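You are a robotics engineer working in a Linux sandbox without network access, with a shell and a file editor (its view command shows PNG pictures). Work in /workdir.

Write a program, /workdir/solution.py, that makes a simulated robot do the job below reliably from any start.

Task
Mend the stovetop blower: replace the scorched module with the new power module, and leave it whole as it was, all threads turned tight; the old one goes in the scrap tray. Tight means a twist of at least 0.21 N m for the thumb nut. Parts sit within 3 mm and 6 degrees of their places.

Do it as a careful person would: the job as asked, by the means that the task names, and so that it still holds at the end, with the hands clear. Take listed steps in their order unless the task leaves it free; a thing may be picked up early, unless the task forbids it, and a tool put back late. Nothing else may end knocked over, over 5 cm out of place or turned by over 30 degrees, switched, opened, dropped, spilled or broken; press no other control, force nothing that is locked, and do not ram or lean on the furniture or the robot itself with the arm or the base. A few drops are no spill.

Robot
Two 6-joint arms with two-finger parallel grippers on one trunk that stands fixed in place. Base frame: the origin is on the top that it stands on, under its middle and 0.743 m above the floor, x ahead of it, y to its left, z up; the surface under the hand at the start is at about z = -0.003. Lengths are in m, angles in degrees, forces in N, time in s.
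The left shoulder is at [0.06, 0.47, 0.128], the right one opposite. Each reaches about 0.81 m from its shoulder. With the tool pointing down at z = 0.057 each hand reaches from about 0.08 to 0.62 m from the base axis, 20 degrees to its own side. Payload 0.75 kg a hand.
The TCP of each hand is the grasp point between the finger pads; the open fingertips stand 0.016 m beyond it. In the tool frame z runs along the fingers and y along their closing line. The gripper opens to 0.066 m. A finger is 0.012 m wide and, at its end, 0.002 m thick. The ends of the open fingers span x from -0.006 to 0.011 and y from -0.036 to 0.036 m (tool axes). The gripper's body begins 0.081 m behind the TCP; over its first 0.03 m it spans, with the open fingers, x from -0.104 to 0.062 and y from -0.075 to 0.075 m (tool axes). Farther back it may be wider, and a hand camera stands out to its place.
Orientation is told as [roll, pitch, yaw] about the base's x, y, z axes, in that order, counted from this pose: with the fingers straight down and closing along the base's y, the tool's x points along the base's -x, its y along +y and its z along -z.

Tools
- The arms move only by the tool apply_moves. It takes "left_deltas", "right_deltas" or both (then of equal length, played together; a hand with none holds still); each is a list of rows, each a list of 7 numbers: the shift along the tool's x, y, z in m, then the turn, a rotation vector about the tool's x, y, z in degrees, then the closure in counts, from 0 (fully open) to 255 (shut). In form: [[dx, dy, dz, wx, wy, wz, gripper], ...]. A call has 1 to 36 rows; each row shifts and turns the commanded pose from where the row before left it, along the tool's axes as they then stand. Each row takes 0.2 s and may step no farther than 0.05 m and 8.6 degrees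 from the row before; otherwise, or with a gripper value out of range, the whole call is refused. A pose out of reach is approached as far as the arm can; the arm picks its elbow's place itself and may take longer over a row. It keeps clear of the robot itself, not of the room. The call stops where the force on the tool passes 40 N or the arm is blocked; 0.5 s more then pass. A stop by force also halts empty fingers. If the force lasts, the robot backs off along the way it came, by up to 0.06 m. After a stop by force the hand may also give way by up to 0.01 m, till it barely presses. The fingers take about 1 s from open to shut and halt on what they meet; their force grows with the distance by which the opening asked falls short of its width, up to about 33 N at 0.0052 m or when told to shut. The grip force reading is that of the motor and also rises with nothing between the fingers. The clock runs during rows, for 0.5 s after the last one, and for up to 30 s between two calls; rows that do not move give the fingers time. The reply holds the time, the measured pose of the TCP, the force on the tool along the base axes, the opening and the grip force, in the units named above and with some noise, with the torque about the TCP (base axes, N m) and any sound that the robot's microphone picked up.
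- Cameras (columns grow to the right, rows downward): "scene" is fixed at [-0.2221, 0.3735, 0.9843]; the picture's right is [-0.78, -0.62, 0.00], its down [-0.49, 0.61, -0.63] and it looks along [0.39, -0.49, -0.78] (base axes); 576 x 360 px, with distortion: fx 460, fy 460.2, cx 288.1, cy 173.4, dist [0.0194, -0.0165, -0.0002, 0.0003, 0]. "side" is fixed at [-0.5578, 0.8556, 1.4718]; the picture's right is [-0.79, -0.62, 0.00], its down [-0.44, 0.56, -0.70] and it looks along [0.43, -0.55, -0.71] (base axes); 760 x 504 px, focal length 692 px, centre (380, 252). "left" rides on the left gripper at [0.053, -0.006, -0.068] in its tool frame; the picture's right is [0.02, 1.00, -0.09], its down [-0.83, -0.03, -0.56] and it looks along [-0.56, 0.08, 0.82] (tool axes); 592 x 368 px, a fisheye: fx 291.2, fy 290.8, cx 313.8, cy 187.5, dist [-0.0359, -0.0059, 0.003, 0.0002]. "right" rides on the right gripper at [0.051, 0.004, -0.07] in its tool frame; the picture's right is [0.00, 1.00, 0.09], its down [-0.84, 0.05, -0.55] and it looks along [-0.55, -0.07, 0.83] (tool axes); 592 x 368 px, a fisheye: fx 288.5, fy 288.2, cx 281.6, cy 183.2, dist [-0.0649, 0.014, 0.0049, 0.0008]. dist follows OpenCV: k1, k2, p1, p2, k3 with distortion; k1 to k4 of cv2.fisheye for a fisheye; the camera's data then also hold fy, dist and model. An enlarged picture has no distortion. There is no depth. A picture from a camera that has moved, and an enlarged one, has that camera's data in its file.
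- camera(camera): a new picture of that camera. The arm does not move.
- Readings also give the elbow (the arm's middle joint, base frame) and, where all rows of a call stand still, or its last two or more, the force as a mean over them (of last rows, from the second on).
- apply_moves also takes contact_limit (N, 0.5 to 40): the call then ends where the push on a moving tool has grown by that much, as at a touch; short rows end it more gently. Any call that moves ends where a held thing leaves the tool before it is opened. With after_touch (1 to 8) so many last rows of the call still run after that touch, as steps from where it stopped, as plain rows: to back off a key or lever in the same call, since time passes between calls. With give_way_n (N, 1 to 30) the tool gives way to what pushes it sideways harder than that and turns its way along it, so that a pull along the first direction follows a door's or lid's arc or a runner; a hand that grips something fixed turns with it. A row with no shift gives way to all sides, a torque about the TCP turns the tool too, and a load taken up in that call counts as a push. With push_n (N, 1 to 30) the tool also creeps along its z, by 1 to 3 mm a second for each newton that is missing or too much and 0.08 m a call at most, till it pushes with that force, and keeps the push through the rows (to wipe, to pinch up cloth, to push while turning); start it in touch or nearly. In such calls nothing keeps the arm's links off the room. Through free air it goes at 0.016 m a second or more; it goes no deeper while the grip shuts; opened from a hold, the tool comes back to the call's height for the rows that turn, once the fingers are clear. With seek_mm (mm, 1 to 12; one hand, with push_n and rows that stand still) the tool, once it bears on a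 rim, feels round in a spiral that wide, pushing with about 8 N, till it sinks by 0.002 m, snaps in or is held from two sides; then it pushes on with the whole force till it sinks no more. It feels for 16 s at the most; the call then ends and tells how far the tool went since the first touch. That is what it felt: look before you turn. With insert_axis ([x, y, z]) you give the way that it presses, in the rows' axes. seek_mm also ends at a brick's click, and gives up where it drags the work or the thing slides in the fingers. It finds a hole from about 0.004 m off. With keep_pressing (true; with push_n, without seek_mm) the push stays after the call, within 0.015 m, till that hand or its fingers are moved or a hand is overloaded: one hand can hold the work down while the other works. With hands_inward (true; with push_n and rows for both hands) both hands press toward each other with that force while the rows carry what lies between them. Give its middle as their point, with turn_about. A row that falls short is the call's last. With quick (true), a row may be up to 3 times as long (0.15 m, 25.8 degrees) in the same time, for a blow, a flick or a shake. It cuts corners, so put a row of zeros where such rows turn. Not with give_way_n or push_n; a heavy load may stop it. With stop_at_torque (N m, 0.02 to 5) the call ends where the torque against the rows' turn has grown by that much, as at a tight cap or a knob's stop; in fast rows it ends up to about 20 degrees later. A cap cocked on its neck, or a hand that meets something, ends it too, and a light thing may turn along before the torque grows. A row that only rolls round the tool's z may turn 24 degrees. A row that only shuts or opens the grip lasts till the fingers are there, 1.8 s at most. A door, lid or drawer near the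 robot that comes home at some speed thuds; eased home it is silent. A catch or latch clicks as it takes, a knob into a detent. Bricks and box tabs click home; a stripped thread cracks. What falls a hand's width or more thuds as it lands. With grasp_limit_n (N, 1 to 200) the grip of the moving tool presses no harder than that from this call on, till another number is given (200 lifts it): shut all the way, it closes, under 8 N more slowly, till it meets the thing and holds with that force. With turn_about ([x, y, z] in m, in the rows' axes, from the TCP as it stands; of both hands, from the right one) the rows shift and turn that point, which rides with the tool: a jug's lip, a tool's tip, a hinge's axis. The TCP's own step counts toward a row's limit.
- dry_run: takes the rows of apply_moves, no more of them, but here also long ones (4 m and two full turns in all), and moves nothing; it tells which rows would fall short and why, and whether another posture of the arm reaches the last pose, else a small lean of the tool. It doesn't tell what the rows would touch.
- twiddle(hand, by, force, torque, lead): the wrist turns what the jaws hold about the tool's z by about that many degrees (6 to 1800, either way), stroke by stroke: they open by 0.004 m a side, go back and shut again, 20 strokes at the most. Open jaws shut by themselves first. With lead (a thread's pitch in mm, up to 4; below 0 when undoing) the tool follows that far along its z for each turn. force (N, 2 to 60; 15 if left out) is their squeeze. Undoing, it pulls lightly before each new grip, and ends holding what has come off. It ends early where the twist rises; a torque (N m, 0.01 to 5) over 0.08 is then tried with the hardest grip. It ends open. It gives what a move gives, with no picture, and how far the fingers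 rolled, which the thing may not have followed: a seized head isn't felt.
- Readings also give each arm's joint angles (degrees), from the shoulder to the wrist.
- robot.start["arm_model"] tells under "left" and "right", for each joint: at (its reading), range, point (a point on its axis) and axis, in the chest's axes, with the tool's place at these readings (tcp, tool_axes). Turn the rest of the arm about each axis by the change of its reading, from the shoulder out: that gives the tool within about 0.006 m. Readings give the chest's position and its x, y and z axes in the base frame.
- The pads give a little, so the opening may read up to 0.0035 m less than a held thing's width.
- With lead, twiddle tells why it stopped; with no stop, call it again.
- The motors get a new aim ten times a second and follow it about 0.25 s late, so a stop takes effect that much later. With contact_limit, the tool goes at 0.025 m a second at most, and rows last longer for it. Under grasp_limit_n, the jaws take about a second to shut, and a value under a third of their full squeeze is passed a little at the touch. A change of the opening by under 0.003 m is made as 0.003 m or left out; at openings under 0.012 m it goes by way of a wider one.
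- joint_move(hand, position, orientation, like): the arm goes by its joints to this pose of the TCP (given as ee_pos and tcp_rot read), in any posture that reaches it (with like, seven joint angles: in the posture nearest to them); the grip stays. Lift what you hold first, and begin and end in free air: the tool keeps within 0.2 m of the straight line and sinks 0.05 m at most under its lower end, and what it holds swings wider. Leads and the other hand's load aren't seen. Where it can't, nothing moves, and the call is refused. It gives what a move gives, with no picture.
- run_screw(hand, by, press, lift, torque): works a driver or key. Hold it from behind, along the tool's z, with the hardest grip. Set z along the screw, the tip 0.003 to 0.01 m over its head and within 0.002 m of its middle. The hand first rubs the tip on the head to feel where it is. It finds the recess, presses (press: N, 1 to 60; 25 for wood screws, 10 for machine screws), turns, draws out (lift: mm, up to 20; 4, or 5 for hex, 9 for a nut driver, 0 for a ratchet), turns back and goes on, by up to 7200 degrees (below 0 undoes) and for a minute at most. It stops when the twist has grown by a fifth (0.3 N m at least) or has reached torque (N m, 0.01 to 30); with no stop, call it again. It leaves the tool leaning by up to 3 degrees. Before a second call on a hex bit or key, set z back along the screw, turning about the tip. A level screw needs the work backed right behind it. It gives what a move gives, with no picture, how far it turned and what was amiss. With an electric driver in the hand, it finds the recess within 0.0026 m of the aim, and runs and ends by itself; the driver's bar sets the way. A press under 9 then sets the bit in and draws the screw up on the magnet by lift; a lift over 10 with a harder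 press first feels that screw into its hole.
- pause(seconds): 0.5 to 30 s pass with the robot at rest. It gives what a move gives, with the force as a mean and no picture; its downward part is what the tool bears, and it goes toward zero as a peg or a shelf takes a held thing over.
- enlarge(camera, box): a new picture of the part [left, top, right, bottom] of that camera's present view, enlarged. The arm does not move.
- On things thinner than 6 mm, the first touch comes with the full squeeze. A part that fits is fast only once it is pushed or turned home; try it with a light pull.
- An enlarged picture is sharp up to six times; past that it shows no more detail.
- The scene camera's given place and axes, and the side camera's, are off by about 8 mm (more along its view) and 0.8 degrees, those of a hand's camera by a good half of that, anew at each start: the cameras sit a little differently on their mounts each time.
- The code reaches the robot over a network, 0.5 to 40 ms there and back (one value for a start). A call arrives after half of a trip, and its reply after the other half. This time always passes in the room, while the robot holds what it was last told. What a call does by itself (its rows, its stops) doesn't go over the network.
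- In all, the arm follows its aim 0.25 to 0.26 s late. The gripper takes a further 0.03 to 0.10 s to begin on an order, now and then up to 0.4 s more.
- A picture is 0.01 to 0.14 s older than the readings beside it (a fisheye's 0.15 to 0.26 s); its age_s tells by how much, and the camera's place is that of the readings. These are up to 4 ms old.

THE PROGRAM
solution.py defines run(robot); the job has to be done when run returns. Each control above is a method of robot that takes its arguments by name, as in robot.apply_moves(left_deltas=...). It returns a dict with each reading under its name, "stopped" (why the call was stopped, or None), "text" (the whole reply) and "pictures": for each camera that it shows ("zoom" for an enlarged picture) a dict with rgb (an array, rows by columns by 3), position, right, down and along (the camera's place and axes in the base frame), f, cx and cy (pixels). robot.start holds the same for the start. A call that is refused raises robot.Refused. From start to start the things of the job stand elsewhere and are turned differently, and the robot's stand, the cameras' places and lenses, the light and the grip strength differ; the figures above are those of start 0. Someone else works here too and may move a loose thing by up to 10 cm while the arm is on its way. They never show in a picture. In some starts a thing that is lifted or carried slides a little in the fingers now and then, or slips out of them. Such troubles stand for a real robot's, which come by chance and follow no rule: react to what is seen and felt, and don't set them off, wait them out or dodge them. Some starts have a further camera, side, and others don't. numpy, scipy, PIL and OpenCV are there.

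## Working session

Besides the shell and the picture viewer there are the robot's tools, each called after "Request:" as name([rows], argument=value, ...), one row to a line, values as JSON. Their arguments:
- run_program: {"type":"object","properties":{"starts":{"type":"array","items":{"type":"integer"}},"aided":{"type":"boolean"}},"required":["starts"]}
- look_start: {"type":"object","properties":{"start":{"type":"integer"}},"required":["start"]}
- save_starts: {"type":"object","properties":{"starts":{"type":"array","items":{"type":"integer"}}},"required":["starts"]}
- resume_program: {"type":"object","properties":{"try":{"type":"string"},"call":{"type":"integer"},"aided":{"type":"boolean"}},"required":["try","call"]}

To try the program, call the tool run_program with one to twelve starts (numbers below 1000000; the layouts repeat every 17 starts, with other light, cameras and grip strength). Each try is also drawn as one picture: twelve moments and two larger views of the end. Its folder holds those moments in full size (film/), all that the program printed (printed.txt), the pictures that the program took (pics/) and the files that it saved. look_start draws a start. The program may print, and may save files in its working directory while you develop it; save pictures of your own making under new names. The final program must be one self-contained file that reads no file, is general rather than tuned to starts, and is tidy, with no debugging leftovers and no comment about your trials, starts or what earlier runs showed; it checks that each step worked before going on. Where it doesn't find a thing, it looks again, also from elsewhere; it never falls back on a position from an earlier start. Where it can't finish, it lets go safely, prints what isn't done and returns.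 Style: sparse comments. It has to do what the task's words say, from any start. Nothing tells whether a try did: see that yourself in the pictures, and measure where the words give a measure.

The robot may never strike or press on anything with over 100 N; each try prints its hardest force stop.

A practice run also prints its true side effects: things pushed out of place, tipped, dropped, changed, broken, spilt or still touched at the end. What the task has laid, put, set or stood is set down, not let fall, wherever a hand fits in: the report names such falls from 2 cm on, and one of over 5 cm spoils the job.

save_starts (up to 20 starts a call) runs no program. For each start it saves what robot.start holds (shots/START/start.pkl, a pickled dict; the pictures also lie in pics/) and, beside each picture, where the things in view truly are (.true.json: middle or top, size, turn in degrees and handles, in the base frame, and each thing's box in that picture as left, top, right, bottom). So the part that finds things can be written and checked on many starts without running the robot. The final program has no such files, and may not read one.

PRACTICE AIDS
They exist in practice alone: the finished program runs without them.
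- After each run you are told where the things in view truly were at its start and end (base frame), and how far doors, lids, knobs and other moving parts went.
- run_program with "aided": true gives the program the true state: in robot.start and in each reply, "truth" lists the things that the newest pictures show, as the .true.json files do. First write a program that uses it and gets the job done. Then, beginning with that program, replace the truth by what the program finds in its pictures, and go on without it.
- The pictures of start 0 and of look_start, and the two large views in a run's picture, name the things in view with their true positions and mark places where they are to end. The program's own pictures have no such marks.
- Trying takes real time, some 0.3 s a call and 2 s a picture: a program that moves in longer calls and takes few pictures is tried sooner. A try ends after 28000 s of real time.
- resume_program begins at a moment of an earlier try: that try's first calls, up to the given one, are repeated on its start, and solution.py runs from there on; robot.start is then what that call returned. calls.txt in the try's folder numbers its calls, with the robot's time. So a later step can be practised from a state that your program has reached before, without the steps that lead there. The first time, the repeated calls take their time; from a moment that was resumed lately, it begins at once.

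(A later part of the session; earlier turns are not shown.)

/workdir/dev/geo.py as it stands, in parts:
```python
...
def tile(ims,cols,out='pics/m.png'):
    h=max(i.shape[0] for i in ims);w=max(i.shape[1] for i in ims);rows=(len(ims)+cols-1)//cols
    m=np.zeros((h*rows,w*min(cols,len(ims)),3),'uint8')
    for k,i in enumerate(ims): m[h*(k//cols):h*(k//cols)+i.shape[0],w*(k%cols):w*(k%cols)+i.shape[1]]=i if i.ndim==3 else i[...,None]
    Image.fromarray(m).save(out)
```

Request:
run_program(starts=[17,23,28,31], aided=true)

```text
start 17: the program ran to its end; ended at 43 s after 45 calls; force stops 0; side effects: none; picture: runs/021_start17/film.png
truly, at the start (base frame, m): blower foot middle [0.129, 0.068, 0.077], turned -10.0 degrees; power module middle [0.099, -0.051, 0.003], turned -172.0 degrees; heat sink middle [0.129, 0.068, 0.117], turned -10.0 degrees; motor bracket middle [0.126, 0.055, 0.156], turned -10.0 degrees; propeller middle [0.121, 0.025, 0.162], turned -10.0 degrees; thumb nut middle [0.078, 0.077, 0.152], turned -10.0 degrees; thumb nut middle [0.179, 0.059, 0.153], turned 65.0 degrees; scorched module middle [0.129, 0.068, 0.083], turned -10.0 degrees; scrap top [0.069, -0.234, 0.0], turned 6.0 degrees; leaflet middle [0.449, 0.2, 0.136], turned -81.0 degrees; scrap tray middle [0.069, -0.234, 0.009], turned 6.0 degrees
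truly, at the end (base frame, m): blower foot middle [0.129, 0.068, 0.077], turned -10.0 degrees; power module middle [0.099, -0.051, 0.003], turned -172.0 degrees; copper plate middle [0.129, 0.068, 0.093], turned -10.0 degrees; heat sink middle [0.129, 0.068, 0.117], turned -10.0 degrees; motor bracket middle [0.126, 0.055, 0.156], turned -10.0 degrees; propeller middle [0.121, 0.025, 0.162], turned -10.0 degrees; thumb nut middle [0.078, 0.077, 0.152], turned -10.0 degrees; thumb nut middle [0.179, 0.059, 0.153], turned 65.0 degrees; scorched module middle [0.129, 0.068, 0.083], turned -10.0 degrees; scrap top [0.069, -0.234, 0.0], turned 6.0 degrees; leaflet middle [0.449, 0.2, 0.136], turned -81.0 degrees; scrap tray middle [0.069, -0.234, 0.009], turned 6.0 degrees

start 23: the program ran to its end; ended at 41 s after 45 calls; force stops 0; side effects: none; picture: runs/021_start23/film.png
truly, at the start (base frame, m): blower foot middle [0.285, 0.029, 0.07], turned -86.0 degrees; power module middle [0.08, 0.072, 0.0], turned 7.0 degrees; copper plate middle [0.285, 0.029, 0.086], turned -86.0 degrees; heat sink middle [0.285, 0.029, 0.108], turned -86.0 degrees; motor bracket middle [0.273, 0.028, 0.146], turned -86.0 degrees; propeller middle [0.244, 0.026, 0.151], turned -86.0 degrees; thumb nut middle [0.282, 0.078, 0.142], turned -86.0 degrees; thumb nut middle [0.289, -0.02, 0.143], turned -161.0 degrees; scorched module middle [0.285, 0.029, 0.076], turned -86.0 degrees; scrap top [0.147, -0.274, -0.002], turned -79.0 degrees; leaflet middle [0.462, 0.165, 0.121], turned -95.0 degrees; scrap tray middle [0.147, -0.274, 0.006], turned -79.0 degrees
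truly, at the end (base frame, m): blower foot middle [0.285, 0.029, 0.07], turned -86.0 degrees; power module middle [0.08, 0.072, 0.0], turned 7.0 degrees; copper plate middle [0.285, 0.029, 0.086], turned -86.0 degrees; heat sink middle [0.285, 0.029, 0.108], turned -86.0 degrees; motor bracket middle [0.273, 0.028, 0.146], turned -86.0 degrees; propeller middle [0.244, 0.026, 0.151], turned -86.0 degrees; thumb nut middle [0.282, 0.078, 0.142], turned -86.0 degrees; thumb nut middle [0.289, -0.02, 0.143], turned -161.0 degrees; scorched module middle [0.285, 0.029, 0.076], turned -86.0 degrees; scrap top [0.147, -0.274, -0.002], turned -79.0 degrees; scrap tray middle [0.147, -0.274, 0.006], turned -79.0 degrees; leaflet middle [0.462, 0.165, 0.121], turned -95.0 degrees

start 28: the program ran to its end; ended at 43 s after 45 calls; force stops 0; side effects: none; picture: runs/021_start28/film.png
truly, at the start (base frame, m): blower foot middle [0.154, -0.141, 0.067], turned -108.0 degrees; power module middle [0.111, 0.012, 0.0], turned 51.0 degrees; copper plate middle [0.154, -0.141, 0.081], turned -108.0 degrees; heat sink middle [0.154, -0.141, 0.102], turned -108.0 degrees; motor bracket middle [0.143, -0.138, 0.138], turned -108.0 degrees; propeller middle [0.117, -0.129, 0.143], turned -108.0 degrees; thumb nut middle [0.169, -0.097, 0.136], turned 8.0 degrees; thumb nut middle [0.14, -0.185, 0.134], turned -108.0 degrees; scorched module middle [0.154, -0.141, 0.072], turned -108.0 degrees; scrap top [0.023, -0.307, -0.002], turned -163.0 degrees; leaflet middle [0.46, 0.161, 0.135], turned -97.0 degrees
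truly, at the end (base frame, m): blower foot middle [0.154, -0.141, 0.067], turned -108.0 degrees; power module middle [0.111, 0.012, 0.0], turned 51.0 degrees; copper plate middle [0.154, -0.141, 0.081], turned -108.0 degrees; heat sink middle [0.154, -0.141, 0.102], turned -108.0 degrees; motor bracket middle [0.143, -0.138, 0.138], turned -108.0 degrees; propeller middle [0.117, -0.129, 0.143], turned -108.0 degrees; thumb nut middle [0.169, -0.097, 0.136], turned 8.0 degrees; thumb nut middle [0.14, -0.185, 0.134], turned -108.0 degrees; scorched module middle [0.154, -0.141, 0.072], turned -108.0 degrees; scrap top [0.023, -0.307, -0.002], turned -163.0 degrees; leaflet middle [0.46, 0.161, 0.135], turned -97.0 degrees; scrap tray middle [0.023, -0.307, 0.006], turned -163.0 degrees

start 31: the program ran to its end; ended at 45 s after 45 calls; force stops 0; side effects: none; picture: runs/021_start31/film.png
truly, at the start (base frame, m): blower foot middle [0.083, 0.171, 0.07], turned -122.0 degrees; power module middle [0.204, -0.013, 0.003], turned -113.0 degrees; copper plate middle [0.083, 0.171, 0.085], turned -122.0 degrees; heat sink middle [0.083, 0.171, 0.107], turned -122.0 degrees; motor bracket middle [0.073, 0.177, 0.143], turned -122.0 degrees; propeller middle [0.049, 0.192, 0.148], turned -122.0 degrees; thumb nut middle [0.108, 0.21, 0.139], turned -122.0 degrees; thumb nut middle [0.059, 0.131, 0.141], turned -42.0 degrees; scrap top [0.158, -0.248, 0.001], turned -89.0 degrees; leaflet middle [0.382, 0.276, 0.14], turned -96.0 degrees; scrap tray middle [0.158, -0.248, 0.009], turned -89.0 degrees
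truly, at the end (base frame, m): blower foot middle [0.083, 0.171, 0.07], turned -122.0 degrees; power module middle [0.204, -0.013, 0.003], turned -113.0 degrees; copper plate middle [0.083, 0.171, 0.085], turned -122.0 degrees; heat sink middle [0.083, 0.171, 0.107], turned -122.0 degrees; motor bracket middle [0.073, 0.177, 0.143], turned -122.0 degrees; propeller middle [0.049, 0.192, 0.148], turned -122.0 degrees; thumb nut middle [0.108, 0.21, 0.139], turned -122.0 degrees; thumb nut middle [0.059, 0.131, 0.141], turned -42.0 degrees; scrap top [0.158, -0.248, 0.001], turned -89.0 degrees; leaflet middle [0.382, 0.276, 0.14], turned -96.0 degrees; scrap tray middle [0.158, -0.248, 0.009], turned -89.0 degrees
```

```bash
cd /workdir && cp solution.py dev/collect.py && python - <<'E'
import sys;sys.path.insert(0,'dev')
from geo import *
ims=[]
for r in (17,23,28,31):
    P=pickle.load(open(f'runs/021_start{r}/pics.pkl','rb'))
    s=[p for p in P if p['tag']=='survey']
    ims+= [p['rgb'] for p in (s[:3] if r!=28 else s[3:])]
tile(ims,3)
ims=[]
for r in (17,23,28,31):
    P=pickle.load(open(f'runs/021_start{r}/pics.pkl','rb'))
    s=[p for p in P if p['tag']=='calib']
    ims+= [cv2.resize(p['rgb'],(400,400),interpolation=cv2.INTER_AREA) for p in [s[r%7],s[(r+3)%7]]+[p for p in P if p['tag'] in('power module','scrap tray')]]
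tile(ims,4,'pics/m2.png')
E
```

```text
(no output)
```

View /workdir/pics/m.png

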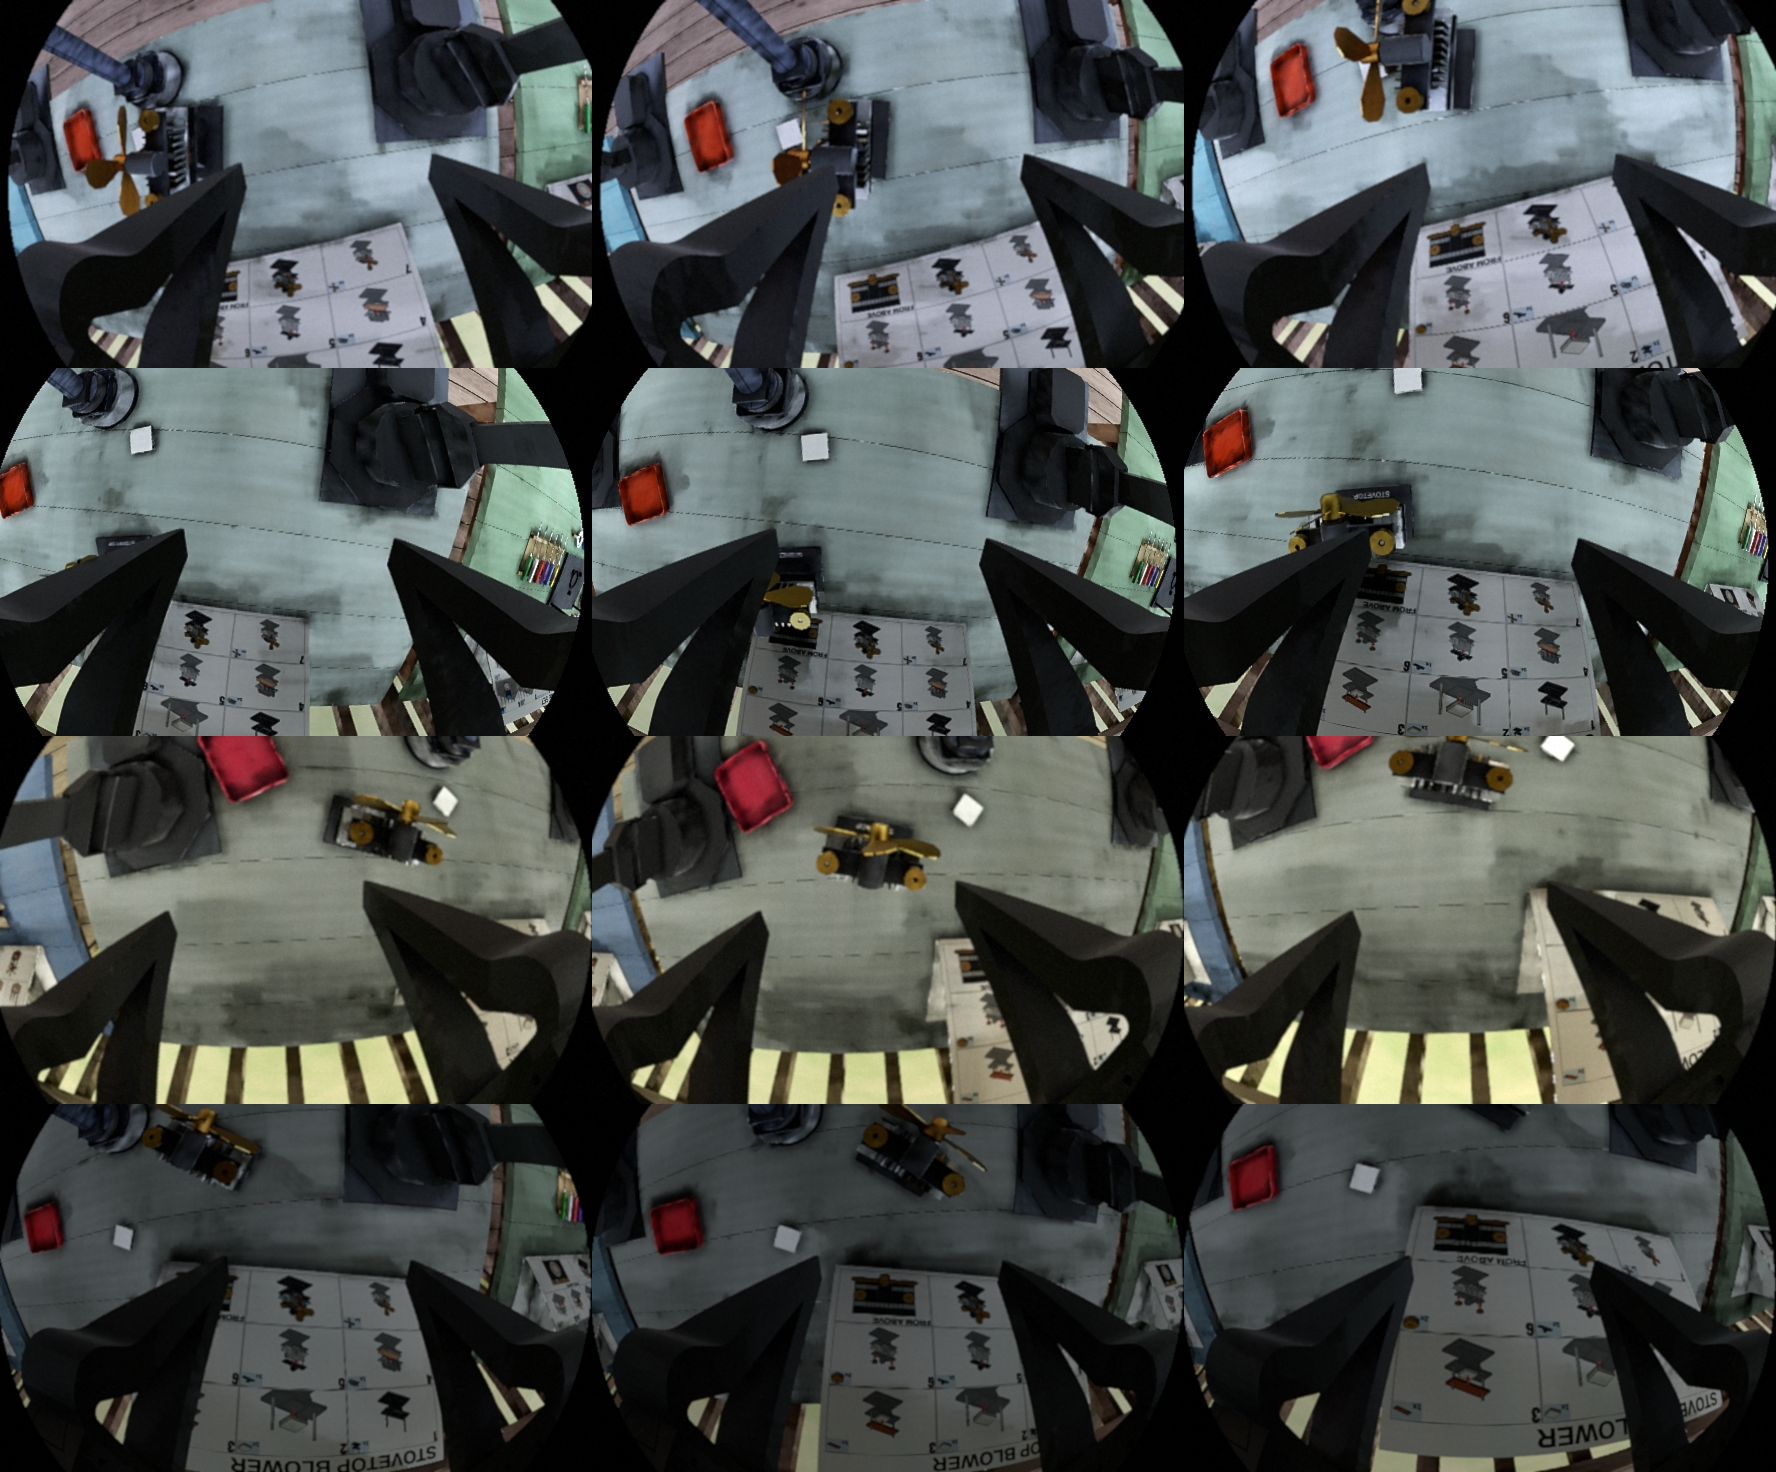

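View /workdir/pics/m2.png

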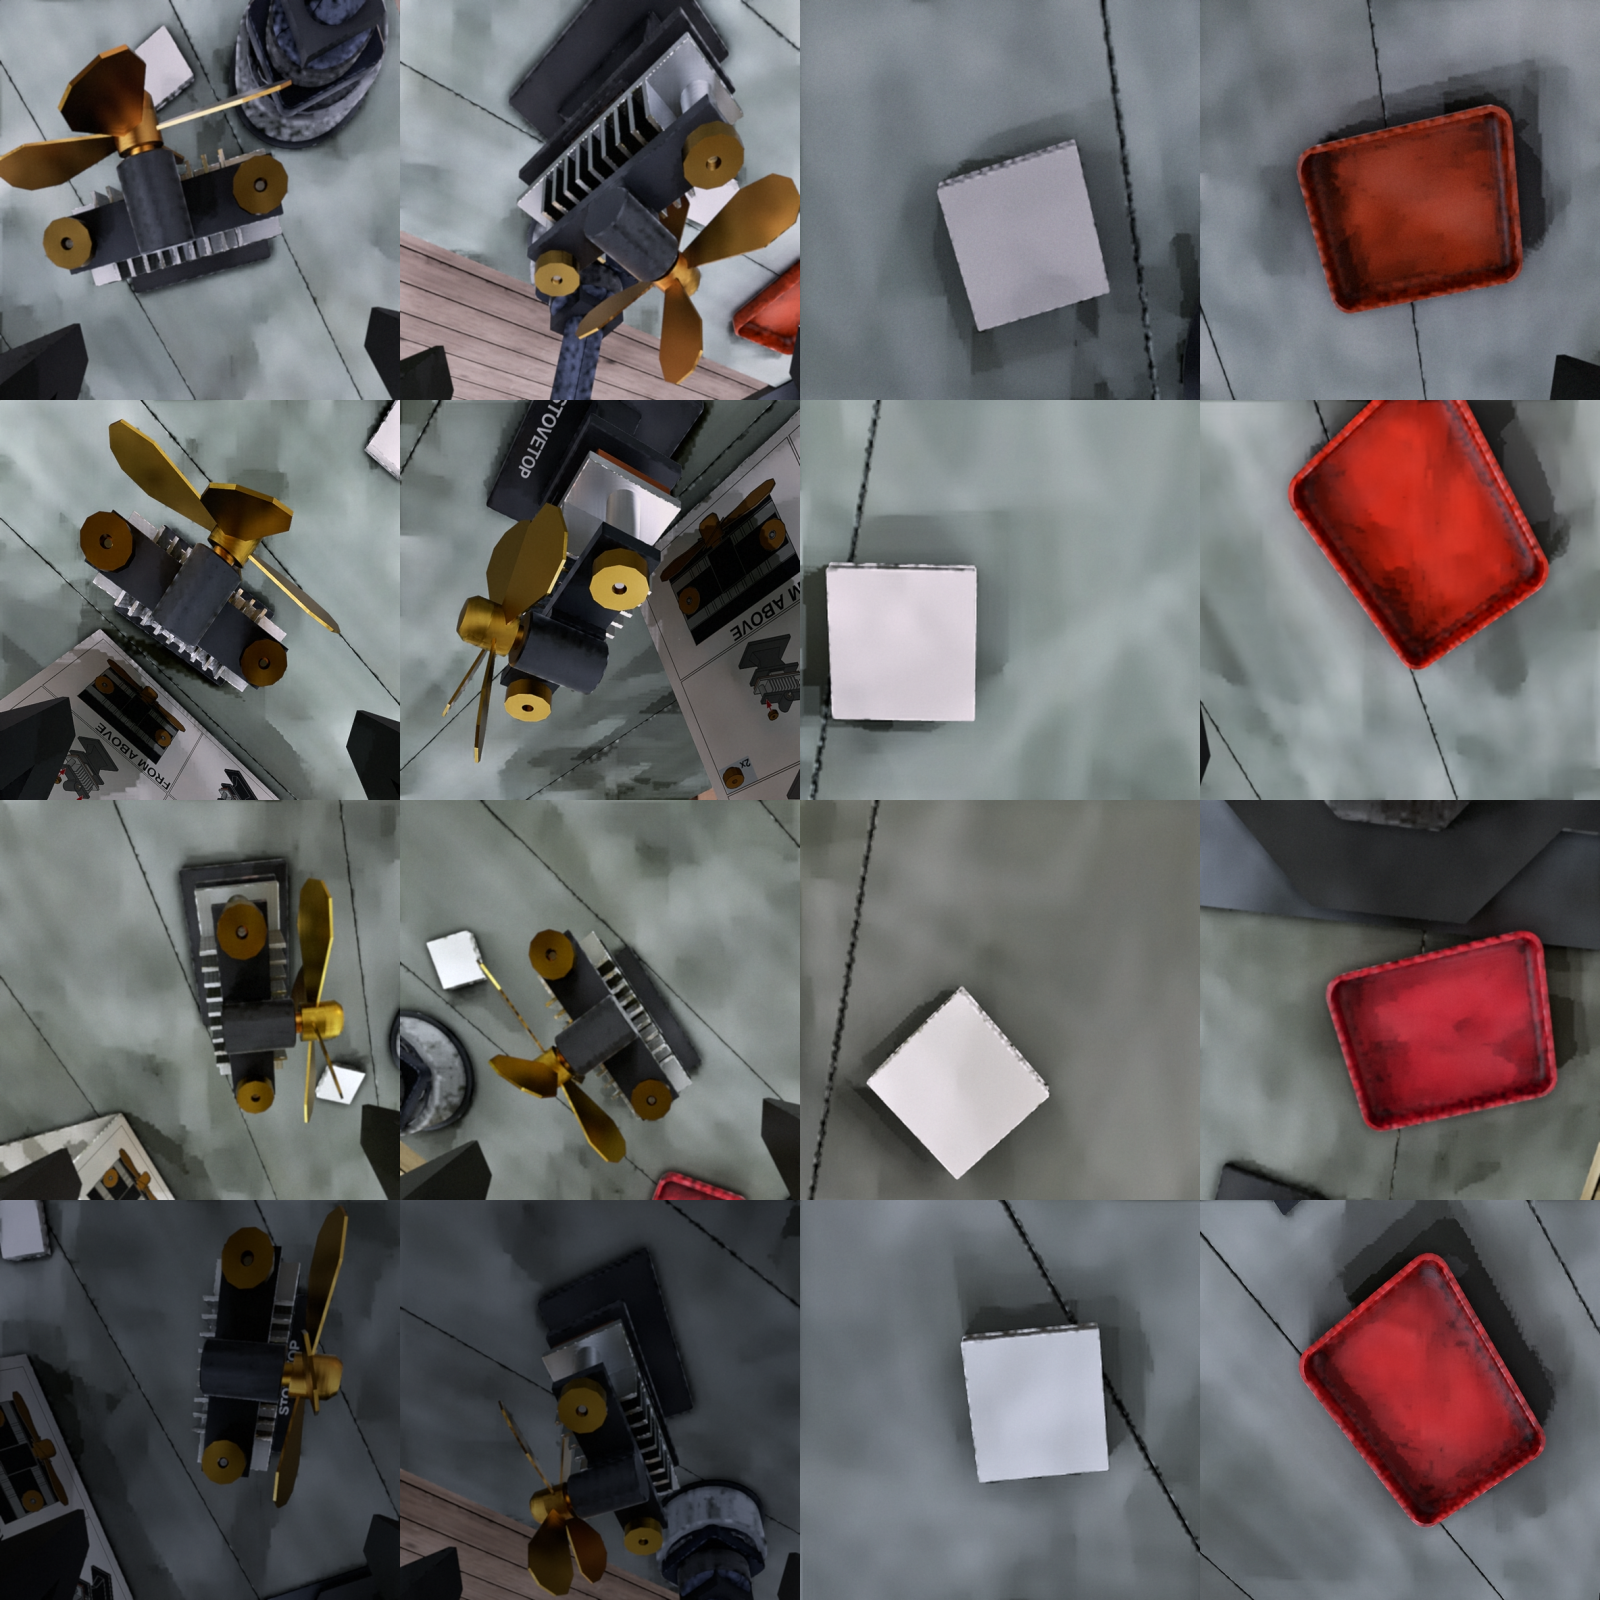

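Request:
run_program(starts=[18,19,21,22,24,25,26,27,29,30,32,33], aided=true)

```text
start 18: the program ran to its end; ended at 40 s after 45 calls; force stops 0; side effects: none; picture: runs/022_start18/film.png
truly, at the start (base frame, m): blower foot middle [0.257, -0.101, 0.076], turned -91.0 degrees; power module middle [0.273, 0.095, -0.001], turned 111.0 degrees; copper plate middle [0.257, -0.101, 0.093], turned -91.0 degrees; heat sink middle [0.257, -0.101, 0.117], turned -91.0 degrees; motor bracket middle [0.243, -0.101, 0.158], turned -91.0 degrees; propeller middle [0.212, -0.1, 0.164], turned -91.0 degrees; thumb nut middle [0.259, -0.048, 0.155], turned -61.0 degrees; thumb nut middle [0.256, -0.154, 0.154], turned -91.0 degrees; scorched module middle [0.257, -0.101, 0.082], turned -91.0 degrees; scrap top [0.218, -0.299, -0.004], turned -89.0 degrees; leaflet middle [0.481, 0.306, 0.118], turned -78.0 degrees; scrap tray middle [0.218, -0.299, 0.004], turned -89.0 degrees
truly, at the end (base frame, m): blower foot middle [0.257, -0.101, 0.076], turned -91.0 degrees; power module middle [0.273, 0.095, -0.001], turned 111.0 degrees; copper plate middle [0.257, -0.101, 0.093], turned -91.0 degrees; heat sink middle [0.257, -0.101, 0.117], turned -91.0 degrees; motor bracket middle [0.243, -0.101, 0.158], turned -91.0 degrees; propeller middle [0.212, -0.1, 0.164], turned -91.0 degrees; thumb nut middle [0.259, -0.048, 0.155], turned -61.0 degrees; thumb nut middle [0.256, -0.154, 0.154], turned -91.0 degrees; scorched module middle [0.257, -0.101, 0.082], turned -91.0 degrees; scrap top [0.218, -0.299, -0.004], turned -89.0 degrees; leaflet middle [0.481, 0.306, 0.118], turned -78.0 degrees; scrap tray middle [0.218, -0.299, 0.004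], turned -89.0 degrees

start 19: the program ran to its end; ended at 41 s after 45 calls; force stops 0; side effects: none; picture: runs/022_start19/film.png
truly, at the start (base frame, m): blower foot middle [0.135, -0.053, 0.081], turned -68.0 degrees; power module middle [0.151, 0.073, 0.002], turned -180.0 degrees; copper plate middle [0.135, -0.053, 0.097], turned -68.0 degrees; heat sink middle [0.135, -0.053, 0.122], turned -68.0 degrees; motor bracket middle [0.122, -0.058, 0.164], turned -68.0 degrees; propeller middle [0.092, -0.07, 0.17], turned -68.0 degrees; thumb nut middle [0.115, -0.003, 0.161], turned -135.0 degrees; thumb nut middle [0.155, -0.104, 0.162], turned 54.0 degrees; scorched module middle [0.135, -0.053, 0.087], turned -68.0 degrees; scrap top [0.136, -0.288, 0.0], turned -87.0 degrees; scrap tray middle [0.136, -0.288, 0.008], turned -87.0 degrees; leaflet middle [0.446, 0.212, 0.12], turned -99.0 degrees
truly, at the end (base frame, m): blower foot middle [0.135, -0.053, 0.081], turned -68.0 degrees; power module middle [0.151, 0.073, 0.002], turned -180.0 degrees; copper plate middle [0.135, -0.053, 0.097], turned -68.0 degrees; heat sink middle [0.135, -0.053, 0.122], turned -68.0 degrees; motor bracket middle [0.122, -0.058, 0.164], turned -68.0 degrees; propeller middle [0.092, -0.07, 0.17], turned -68.0 degrees; thumb nut middle [0.115, -0.003, 0.161], turned -135.0 degrees; thumb nut middle [0.155, -0.104, 0.162], turned 54.0 degrees; scorched module middle [0.135, -0.053, 0.087], turned -68.0 degrees; scrap top [0.136, -0.288, 0.0], turned -87.0 degrees; leaflet middle [0.446, 0.212, 0.12], turned -99.0 degrees; scrap tray middle [0.136, -0.288, 0.008], turned -87.0 degrees

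start 21: the program ran to its end; ended at 41 s after 45 calls; force stops 0; side effects: none; picture: runs/022_start21/film.png
truly, at the start (base frame, m): blower foot middle [0.185, -0.064, 0.073], turned -92.0 degrees; power module middle [-0.004, -0.181, -0.002], turned -175.0 degrees; copper plate middle [0.185, -0.064, 0.089], turned -92.0 degrees; heat sink middle [0.185, -0.064, 0.113], turned -92.0 degrees; motor bracket middle [0.172, -0.064, 0.153], turned -92.0 degrees; propeller middle [0.141, -0.063, 0.159], turned -92.0 degrees; thumb nut middle [0.187, -0.012, 0.15], turned -33.0 degrees; thumb nut middle [0.183, -0.116, 0.151], turned 156.0 degrees; scorched module middle [0.185, -0.064, 0.079], turned -92.0 degrees; scrap top [0.191, -0.242, -0.004], turned -104.0 degrees; leaflet middle [0.386, 0.395, 0.132], turned -106.0 degrees; scrap tray middle [0.191, -0.242, 0.004], turned -104.0 degrees
truly, at the end (base frame, m): blower foot middle [0.185, -0.064, 0.073], turned -92.0 degrees; power module middle [-0.004, -0.181, -0.002], turned -175.0 degrees; copper plate middle [0.185, -0.064, 0.089], turned -92.0 degrees; heat sink middle [0.185, -0.064, 0.113], turned -92.0 degrees; motor bracket middle [0.172, -0.064, 0.153], turned -92.0 degrees; propeller middle [0.141, -0.063, 0.159], turned -92.0 degrees; thumb nut middle [0.187, -0.012, 0.15], turned -33.0 degrees; thumb nut middle [0.183, -0.116, 0.151], turned 156.0 degrees; scorched module middle [0.185, -0.064, 0.079], turned -92.0 degrees; scrap top [0.191, -0.242, -0.004], turned -104.0 degrees; leaflet middle [0.386, 0.395, 0.132], turned -106.0 degrees; scrap tray middle [0.191, -0.242, 0.004], turned -104.0 degrees

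start 22: the program ran to its end; ended at 43 s after 45 calls; force stops 0; side effects: none; picture: runs/022_start22/film.png
truly, at the start (base frame, m): blower foot middle [0.2, 0.204, 0.074], turned -121.0 degrees; power module middle [0.098, -0.159, -0.001], turned -124.0 degrees; copper plate middle [0.2, 0.204, 0.09], turned -121.0 degrees; heat sink middle [0.2, 0.204, 0.114], turned -121.0 degrees; motor bracket middle [0.188, 0.211, 0.153], turned -121.0 degrees; propeller middle [0.162, 0.227, 0.159], turned -121.0 degrees; thumb nut middle [0.226, 0.249, 0.151], turned -158.0 degrees; thumb nut middle [0.173, 0.16, 0.151], turned -180.0 degrees; scrap top [0.155, -0.021, -0.003], turned -62.0 degrees; leaflet middle [0.447, 0.245, 0.127], turned -97.0 degrees
truly, at the end (base frame, m): blower foot middle [0.2, 0.204, 0.074], turned -121.0 degrees; power module middle [0.098, -0.159, -0.001], turned -124.0 degrees; copper plate middle [0.2, 0.204, 0.09], turned -121.0 degrees; heat sink middle [0.2, 0.204, 0.114], turned -121.0 degrees; motor bracket middle [0.188, 0.211, 0.153], turned -121.0 degrees; propeller middle [0.162, 0.227, 0.159], turned -121.0 degrees; thumb nut middle [0.226, 0.249, 0.151], turned -158.0 degrees; thumb nut middle [0.173, 0.16, 0.151], turned -180.0 degrees; scrap top [0.155, -0.021, -0.003], turned -62.0 degrees; leaflet middle [0.447, 0.245, 0.127], turned -97.0 degrees

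start 24: the program ran to its end; ended at 43 s after 45 calls; force stops 0; side effects: none; picture: runs/022_start24/film.png
truly, at the start (base frame, m): blower foot middle [0.199, 0.185, 0.067], turned -107.0 degrees; power module middle [0.172, -0.008, -0.003], turned -82.0 degrees; copper plate middle [0.199, 0.185, 0.082], turned -107.0 degrees; heat sink middle [0.199, 0.185, 0.105], turned -107.0 degrees; motor bracket middle [0.187, 0.188, 0.142], turned -107.0 degrees; propeller middle [0.159, 0.197, 0.148], turned -107.0 degrees; thumb nut middle [0.213, 0.231, 0.14], turned 102.0 degrees; thumb nut middle [0.185, 0.138, 0.138], turned -107.0 degrees; scrap top [0.223, -0.11, -0.005], turned 130.0 degrees; leaflet middle [0.398, 0.236, 0.123], turned -94.0 degrees
truly, at the end (base frame, m): blower foot middle [0.199, 0.185, 0.067], turned -107.0 degrees; power module middle [0.172, -0.008, -0.003], turned -82.0 degrees; copper plate middle [0.199, 0.185, 0.082], turned -107.0 degrees; heat sink middle [0.199, 0.185, 0.105], turned -107.0 degrees; motor bracket middle [0.187, 0.188, 0.142], turned -107.0 degrees; propeller middle [0.159, 0.197, 0.148], turned -107.0 degrees; thumb nut middle [0.213, 0.231, 0.14], turned 102.0 degrees; thumb nut middle [0.185, 0.138, 0.138], turned -107.0 degrees; scrap top [0.223, -0.11, -0.005], turned 130.0 degrees; leaflet middle [0.398, 0.236, 0.123], turned -94.0 degrees

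start 25: the program ran to its end; ended at 42 s after 45 calls; force stops 0; side effects: none; picture: runs/022_start25/film.png
truly, at the start (base frame, m): blower foot middle [0.132, 0.002, 0.068], turned -72.0 degrees; power module middle [0.04, -0.147, -0.004], turned -155.0 degrees; copper plate middle [0.132, 0.002, 0.084], turned -72.0 degrees; heat sink middle [0.132, 0.002, 0.107], turned -72.0 degrees; motor bracket middle [0.12, -0.002, 0.145], turned -72.0 degrees; propeller middle [0.092, -0.012, 0.15], turned -72.0 degrees; thumb nut middle [0.117, 0.049, 0.141], turned 54.0 degrees; thumb nut middle [0.148, -0.046, 0.142], turned 105.0 degrees; scorched module middle [0.132, 0.002, 0.074], turned -72.0 degrees; scrap top [0.22, -0.119, -0.006], turned 24.0 degrees; scrap tray middle [0.22, -0.119, 0.002], turned 24.0 degrees; leaflet middle [0.363, 0.297, 0.133], turned -78.0 degrees
truly, at the end (base frame, m): blower foot middle [0.132, 0.002, 0.068], turned -72.0 degrees; power module middle [0.04, -0.147, -0.004], turned -155.0 degrees; copper plate middle [0.132, 0.002, 0.084], turned -72.0 degrees; heat sink middle [0.132, 0.002, 0.107], turned -72.0 degrees; motor bracket middle [0.12, -0.002, 0.145], turned -72.0 degrees; propeller middle [0.092, -0.012, 0.15], turned -72.0 degrees; thumb nut middle [0.117, 0.049, 0.141], turned 54.0 degrees; thumb nut middle [0.148, -0.046, 0.142], turned 105.0 degrees; scorched module middle [0.132, 0.002, 0.074], turned -72.0 degrees; scrap top [0.22, -0.119, -0.006], turned 24.0 degrees; leaflet middle [0.363, 0.297, 0.133], turned -78.0 degrees

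start 26: the program ran to its end; ended at 41 s after 45 calls; force stops 0; side effects: none; picture: runs/022_start26/film.png
truly, at the start (base frame, m): blower foot middle [0.136, -0.013, 0.077], turned -100.0 degrees; power module middle [0.043, -0.113, 0.002], turned -159.0 degrees; copper plate middle [0.136, -0.013, 0.093], turned -100.0 degrees; heat sink middle [0.136, -0.013, 0.117], turned -100.0 degrees; motor bracket middle [0.123, -0.01, 0.157], turned -100.0 degrees; propeller middle [0.093, -0.005, 0.163], turned -100.0 degrees; thumb nut middle [0.146, 0.038, 0.155], turned -116.0 degrees; thumb nut middle [0.127, -0.064, 0.153], turned -100.0 degrees; scorched module middle [0.136, -0.013, 0.083], turned -100.0 degrees; scrap top [0.222, -0.257, 0.0], turned -89.0 degrees; leaflet middle [0.326, 0.369, 0.12], turned -76.0 degrees; scrap tray middle [0.222, -0.257, 0.008], turned -89.0 degrees
truly, at the end (base frame, m): blower foot middle [0.136, -0.013, 0.077], turned -100.0 degrees; power module middle [0.043, -0.113, 0.002], turned -159.0 degrees; copper plate middle [0.136, -0.013, 0.093], turned -100.0 degrees; heat sink middle [0.136, -0.013, 0.117], turned -100.0 degrees; motor bracket middle [0.123, -0.01, 0.157], turned -100.0 degrees; propeller middle [0.093, -0.005, 0.163], turned -100.0 degrees; thumb nut middle [0.146, 0.038, 0.155], turned -116.0 degrees; thumb nut middle [0.127, -0.064, 0.153], turned -100.0 degrees; scorched module middle [0.136, -0.013, 0.083], turned -100.0 degrees; scrap top [0.222, -0.257, 0.0], turned -89.0 degrees; leaflet middle [0.326, 0.369, 0.12], turned -76.0 degrees; scrap tray middle [0.222, -0.257, 0.008], turned -89.0 degrees

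start 27: the program ran to its end; ended at 41 s after 45 calls; force stops 0; side effects: none; picture: runs/022_start27/film.png
truly, at the start (base frame, m): blower foot middle [0.131, 0.097, 0.071], turned -32.0 degrees; power module middle [0.106, -0.274, 0.004], turned 159.0 degrees; heat sink middle [0.131, 0.097, 0.107], turned -32.0 degrees; motor bracket middle [0.125, 0.087, 0.142], turned -32.0 degrees; propeller middle [0.11, 0.063, 0.147], turned -32.0 degrees; thumb nut middle [0.092, 0.122, 0.14], turned 25.0 degrees; thumb nut middle [0.17, 0.072, 0.14], turned -42.0 degrees; scrap top [0.254, -0.13, 0.002], turned 128.0 degrees; leaflet middle [0.421, 0.205, 0.123], turned -103.0 degrees
truly, at the end (base frame, m): blower foot middle [0.131, 0.097, 0.071], turned -32.0 degrees; power module middle [0.106, -0.274, 0.004], turned 159.0 degrees; heat sink middle [0.131, 0.097, 0.107], turned -32.0 degrees; motor bracket middle [0.125, 0.087, 0.142], turned -32.0 degrees; propeller middle [0.11, 0.063, 0.147], turned -32.0 degrees; thumb nut middle [0.092, 0.122, 0.14], turned 25.0 degrees; thumb nut middle [0.17, 0.072, 0.14], turned -42.0 degrees; scrap top [0.254, -0.13, 0.002], turned 128.0 degrees; leaflet middle [0.421, 0.205, 0.123], turned -103.0 degrees

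start 29: the program ran to its end; ended at 41 s after 45 calls; force stops 0; side effects: none; picture: runs/022_start29/film.png
truly, at the start (base frame, m): blower foot middle [0.092, -0.126, 0.072], turned -137.0 degrees; power module middle [0.207, -0.093, 0.004], turned -137.0 degrees; copper plate middle [0.092, -0.126, 0.087], turned -137.0 degrees; heat sink middle [0.092, -0.126, 0.108], turned -137.0 degrees; motor bracket middle [0.084, -0.117, 0.144], turned -137.0 degrees; propeller middle [0.065, -0.097, 0.15], turned -137.0 degrees; thumb nut middle [0.126, -0.094, 0.141], turned -137.0 degrees; thumb nut middle [0.058, -0.159, 0.141], turned 100.0 degrees; scorched module middle [0.092, -0.126, 0.077], turned -137.0 degrees; scrap top [0.237, -0.335, 0.003], turned -92.0 degrees; leaflet middle [0.39, 0.294, 0.133], turned -91.0 degrees; scrap tray middle [0.237, -0.335, 0.011], turned -92.0 degrees
truly, at the end (base frame, m): blower foot middle [0.092, -0.126, 0.072], turned -137.0 degrees; power module middle [0.207, -0.093, 0.004], turned -137.0 degrees; copper plate middle [0.092, -0.126, 0.087], turned -137.0 degrees; heat sink middle [0.092, -0.126, 0.108], turned -137.0 degrees; motor bracket middle [0.084, -0.117, 0.144], turned -137.0 degrees; propeller middle [0.065, -0.097, 0.15], turned -137.0 degrees; thumb nut middle [0.126, -0.094, 0.141], turned -137.0 degrees; thumb nut middle [0.058, -0.159, 0.141], turned 100.0 degrees; scorched module middle [0.092, -0.126, 0.077], turned -137.0 degrees; scrap top [0.237, -0.335, 0.003], turned -92.0 degrees; leaflet middle [0.39, 0.294, 0.133], turned -91.0 degrees; scrap tray middle [0.237, -0.335, 0.011], turned -92.0 degrees

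start 30: the program ran to its end; ended at 43 s after 45 calls; force stops 0; side effects: none; picture: runs/022_start30/film.png
truly, at the start (base frame, m): blower foot middle [0.171, 0.098, 0.075], turned -125.0 degrees; power module middle [0.202, -0.031, 0.0], turned -21.0 degrees; copper plate middle [0.171, 0.098, 0.091], turned -125.0 degrees; heat sink middle [0.171, 0.098, 0.115], turned -125.0 degrees; motor bracket middle [0.159, 0.106, 0.155], turned -125.0 degrees; propeller middle [0.134, 0.123, 0.161], turned -125.0 degrees; thumb nut middle [0.2, 0.14, 0.152], turned 164.0 degrees; thumb nut middle [0.141, 0.055, 0.152], turned -6.0 degrees; scorched module middle [0.171, 0.098, 0.081], turned -125.0 degrees; scrap top [0.204, -0.233, -0.002], turned -91.0 degrees; leaflet middle [0.339, 0.446, 0.12], turned -83.0 degrees; scrap tray middle [0.204, -0.233, 0.006], turned -91.0 degrees
truly, at the end (base frame, m): blower foot middle [0.171, 0.098, 0.075], turned -125.0 degrees; power module middle [0.202, -0.031, 0.0], turned -21.0 degrees; copper plate middle [0.171, 0.098, 0.091], turned -125.0 degrees; heat sink middle [0.171, 0.098, 0.115], turned -125.0 degrees; motor bracket middle [0.159, 0.106, 0.155], turned -125.0 degrees; propeller middle [0.134, 0.123, 0.161], turned -125.0 degrees; thumb nut middle [0.2, 0.14, 0.152], turned 164.0 degrees; thumb nut middle [0.141, 0.055, 0.152], turned -6.0 degrees; scorched module middle [0.171, 0.098, 0.081], turned -125.0 degrees; scrap top [0.204, -0.233, -0.002], turned -91.0 degrees; leaflet middle [0.339, 0.446, 0.12], turned -83.0 degrees; scrap tray middle [0.204, -0.233, 0.006], turned -91.0 degrees

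start 32: the program ran to its end; ended at 42 s after 45 calls; force stops 0; side effects: none; picture: runs/022_start32/film.png
truly, at the start (base frame, m): blower foot middle [0.163, -0.01, 0.07], turned -66.0 degrees; power module middle [0.177, 0.148, 0.003], turned 120.0 degrees; copper plate middle [0.163, -0.01, 0.084], turned -66.0 degrees; heat sink middle [0.163, -0.01, 0.105], turned -66.0 degrees; motor bracket middle [0.152, -0.015, 0.141], turned -66.0 degrees; propeller middle [0.127, -0.026, 0.146], turned -66.0 degrees; thumb nut middle [0.145, 0.032, 0.137], turned -66.0 degrees; thumb nut middle [0.182, -0.052, 0.139], turned 33.0 degrees; scorched module middle [0.163, -0.01, 0.075], turned -66.0 degrees; scrap top [0.196, -0.244, 0.001], turned -96.0 degrees; leaflet middle [0.394, 0.283, 0.129], turned -91.0 degrees; scrap tray middle [0.196, -0.244, 0.009], turned -96.0 degrees
truly, at the end (base frame, m): blower foot middle [0.163, -0.01, 0.07], turned -66.0 degrees; power module middle [0.177, 0.148, 0.003], turned 120.0 degrees; copper plate middle [0.163, -0.01, 0.084], turned -66.0 degrees; heat sink middle [0.163, -0.01, 0.105], turned -66.0 degrees; motor bracket middle [0.152, -0.015, 0.141], turned -66.0 degrees; propeller middle [0.127, -0.026, 0.146], turned -66.0 degrees; thumb nut middle [0.145, 0.032, 0.137], turned -66.0 degrees; thumb nut middle [0.182, -0.052, 0.139], turned 33.0 degrees; scrap top [0.196, -0.244, 0.001], turned -96.0 degrees; leaflet middle [0.394, 0.283, 0.129], turned -91.0 degrees; scrap tray middle [0.196, -0.244, 0.009], turned -96.0 degrees

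start 33: the program ran to its end; ended at 42 s after 45 calls; force stops 0; side effects: none; picture: runs/022_start33/film.png
truly, at the start (base frame, m): blower foot middle [0.161, 0.017, 0.072], turned -108.0 degrees; power module middle [0.199, 0.189, 0.005], turned -54.0 degrees; copper plate middle [0.161, 0.017, 0.087], turned -107.0 degrees; heat sink middle [0.161, 0.017, 0.109], turned -107.0 degrees; motor bracket middle [0.149, 0.02, 0.145], turned -107.0 degrees; propeller middle [0.122, 0.029, 0.15], turned -107.0 degrees; thumb nut middle [0.175, 0.061, 0.142], turned -11.0 degrees; thumb nut middle [0.147, -0.028, 0.141], turned -107.0 degrees; scorched module middle [0.161, 0.017, 0.078], turned -107.0 degrees; scrap top [0.09, -0.226, 0.003], turned -23.0 degrees; leaflet middle [0.446, 0.29, 0.139], turned -86.0 degrees; scrap tray middle [0.09, -0.226, 0.011], turned -23.0 degrees
truly, at the end (base frame, m): blower foot middle [0.161, 0.017, 0.072], turned -108.0 degrees; power module middle [0.199, 0.189, 0.005], turned -54.0 degrees; copper plate middle [0.161, 0.017, 0.087], turned -107.0 degrees; heat sink middle [0.161, 0.017, 0.109], turned -107.0 degrees; motor bracket middle [0.149, 0.02, 0.145], turned -107.0 degrees; propeller middle [0.122, 0.029, 0.15], turned -107.0 degrees; thumb nut middle [0.175, 0.061, 0.142], turned -11.0 degrees; thumb nut middle [0.147, -0.028, 0.141], turned -107.0 degrees; scorched module middle [0.161, 0.017, 0.078], turned -107.0 degrees; scrap top [0.09, -0.226, 0.003], turned -23.0 degrees; leaflet middle [0.446, 0.29, 0.139], turned -86.0 degrees; scrap tray middle [0.09, -0.226, 0.011], turned -23.0 degrees
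```

```bash
cd /workdir; python - <<'E'
import pickle,glob
for f in sorted(glob.glob('runs/02[12]_*/pics.pkl')):
    T={}
    for p in pickle.load(open(f,'rb')): T.update({t['name']:t for t in p['truth']})
    h=T['blower foot']['size'][2];print(f[5:16],[round(v/h*156,1) for n in('propeller','motor bracket','heat sink','thumb nut') for v in T[n]['size']],(p['pc']*1000).round())
E
```

```text
021_start17 [139.5, 139.5, 25.2, 119.2, 38.8, 58.1, 124.0, 49.4, 37.8, 26.2, 26.2, 14.5] [ 45.   8. -71.]
021_start23 [139.7, 139.7, 24.5, 119.3, 38.7, 58.1, 123.4, 50.0, 37.7, 25.5, 25.5, 15.3] [ 46.   1. -69.]
021_start28 [139.9, 139.9, 24.7, 119.4, 38.7, 58.1, 123.7, 49.5, 37.7, 25.8, 25.8, 15.1] [ 47.   5. -69.]
021_start31 [139.0, 139.0, 24.4, 118.9, 39.3, 57.3, 123.1, 49.9, 38.2, 25.5, 25.5, 14.9] [ 55.   7. -71.]
022_start18 [139.2, 139.2, 25.2, 119.6, 39.2, 57.9, 123.3, 49.5, 38.3, 26.2, 26.2, 14.9] [ 50.   1. -70.]
022_start19 [140.3, 140.3, 24.9, 120.0, 38.8, 58.2, 123.7, 49.8, 37.8, 25.8, 25.8, 14.8] [ 43.   5. -63.]
022_start21 [139.7, 139.7, 24.9, 119.6, 39.2, 57.4, 123.5, 49.8, 38.3, 25.8, 25.8, 15.3] [ 44.   3. -66.]
022_start22 [139.6, 139.6, 25.0, 119.4, 38.5, 57.8, 123.3, 50.1, 37.6, 26.0, 26.0, 15.4] [ 55.  -3. -72.]
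022_start24 [138.7, 138.7, 24.5, 119.3, 38.7, 58.1, 123.4, 50.0, 37.7, 25.5, 25.5, 15.3] [ 52.   2. -68.]
022_start25 [139.9, 139.9, 25.2, 119.8, 39.3, 58.4, 123.8, 50.3, 38.2, 26.2, 26.2, 15.1] [ 47.   2. -67.]
022_start26 [139.6, 139.6, 25.0, 120.4, 38.5, 57.8, 124.2, 50.1, 37.6, 26.0, 26.0, 15.4] [ 45.   3. -68.]
022_start27 [139.9, 139.9, 24.7, 119.4, 38.7, 58.1, 123.7, 49.5, 37.7, 25.8, 25.8, 15.1] [ 44.   0. -66.]
022_start29 [139.0, 139.0, 24.4, 119.9, 39.3, 57.3, 123.1, 49.9, 38.2, 25.5, 25.5, 14.9] [ 48.   3. -72.]
022_start30 [139.6, 139.6, 25.0, 119.4, 38.5, 57.8, 124.2, 50.1, 37.6, 26.0, 26.0, 15.4] [ 52.  -3. -71.]
022_start32 [139.9, 139.9, 24.7, 119.4, 38.7, 58.1, 123.7, 49.5, 37.7, 25.8, 25.8, 15.1] [ 53.   1. -71.]
022_start33 [139.0, 139.0, 24.4, 119.9, 39.3, 57.3, 123.1, 49.9, 38.2, 25.5, 25.5, 14.9] [ 55.   5. -71.]
```

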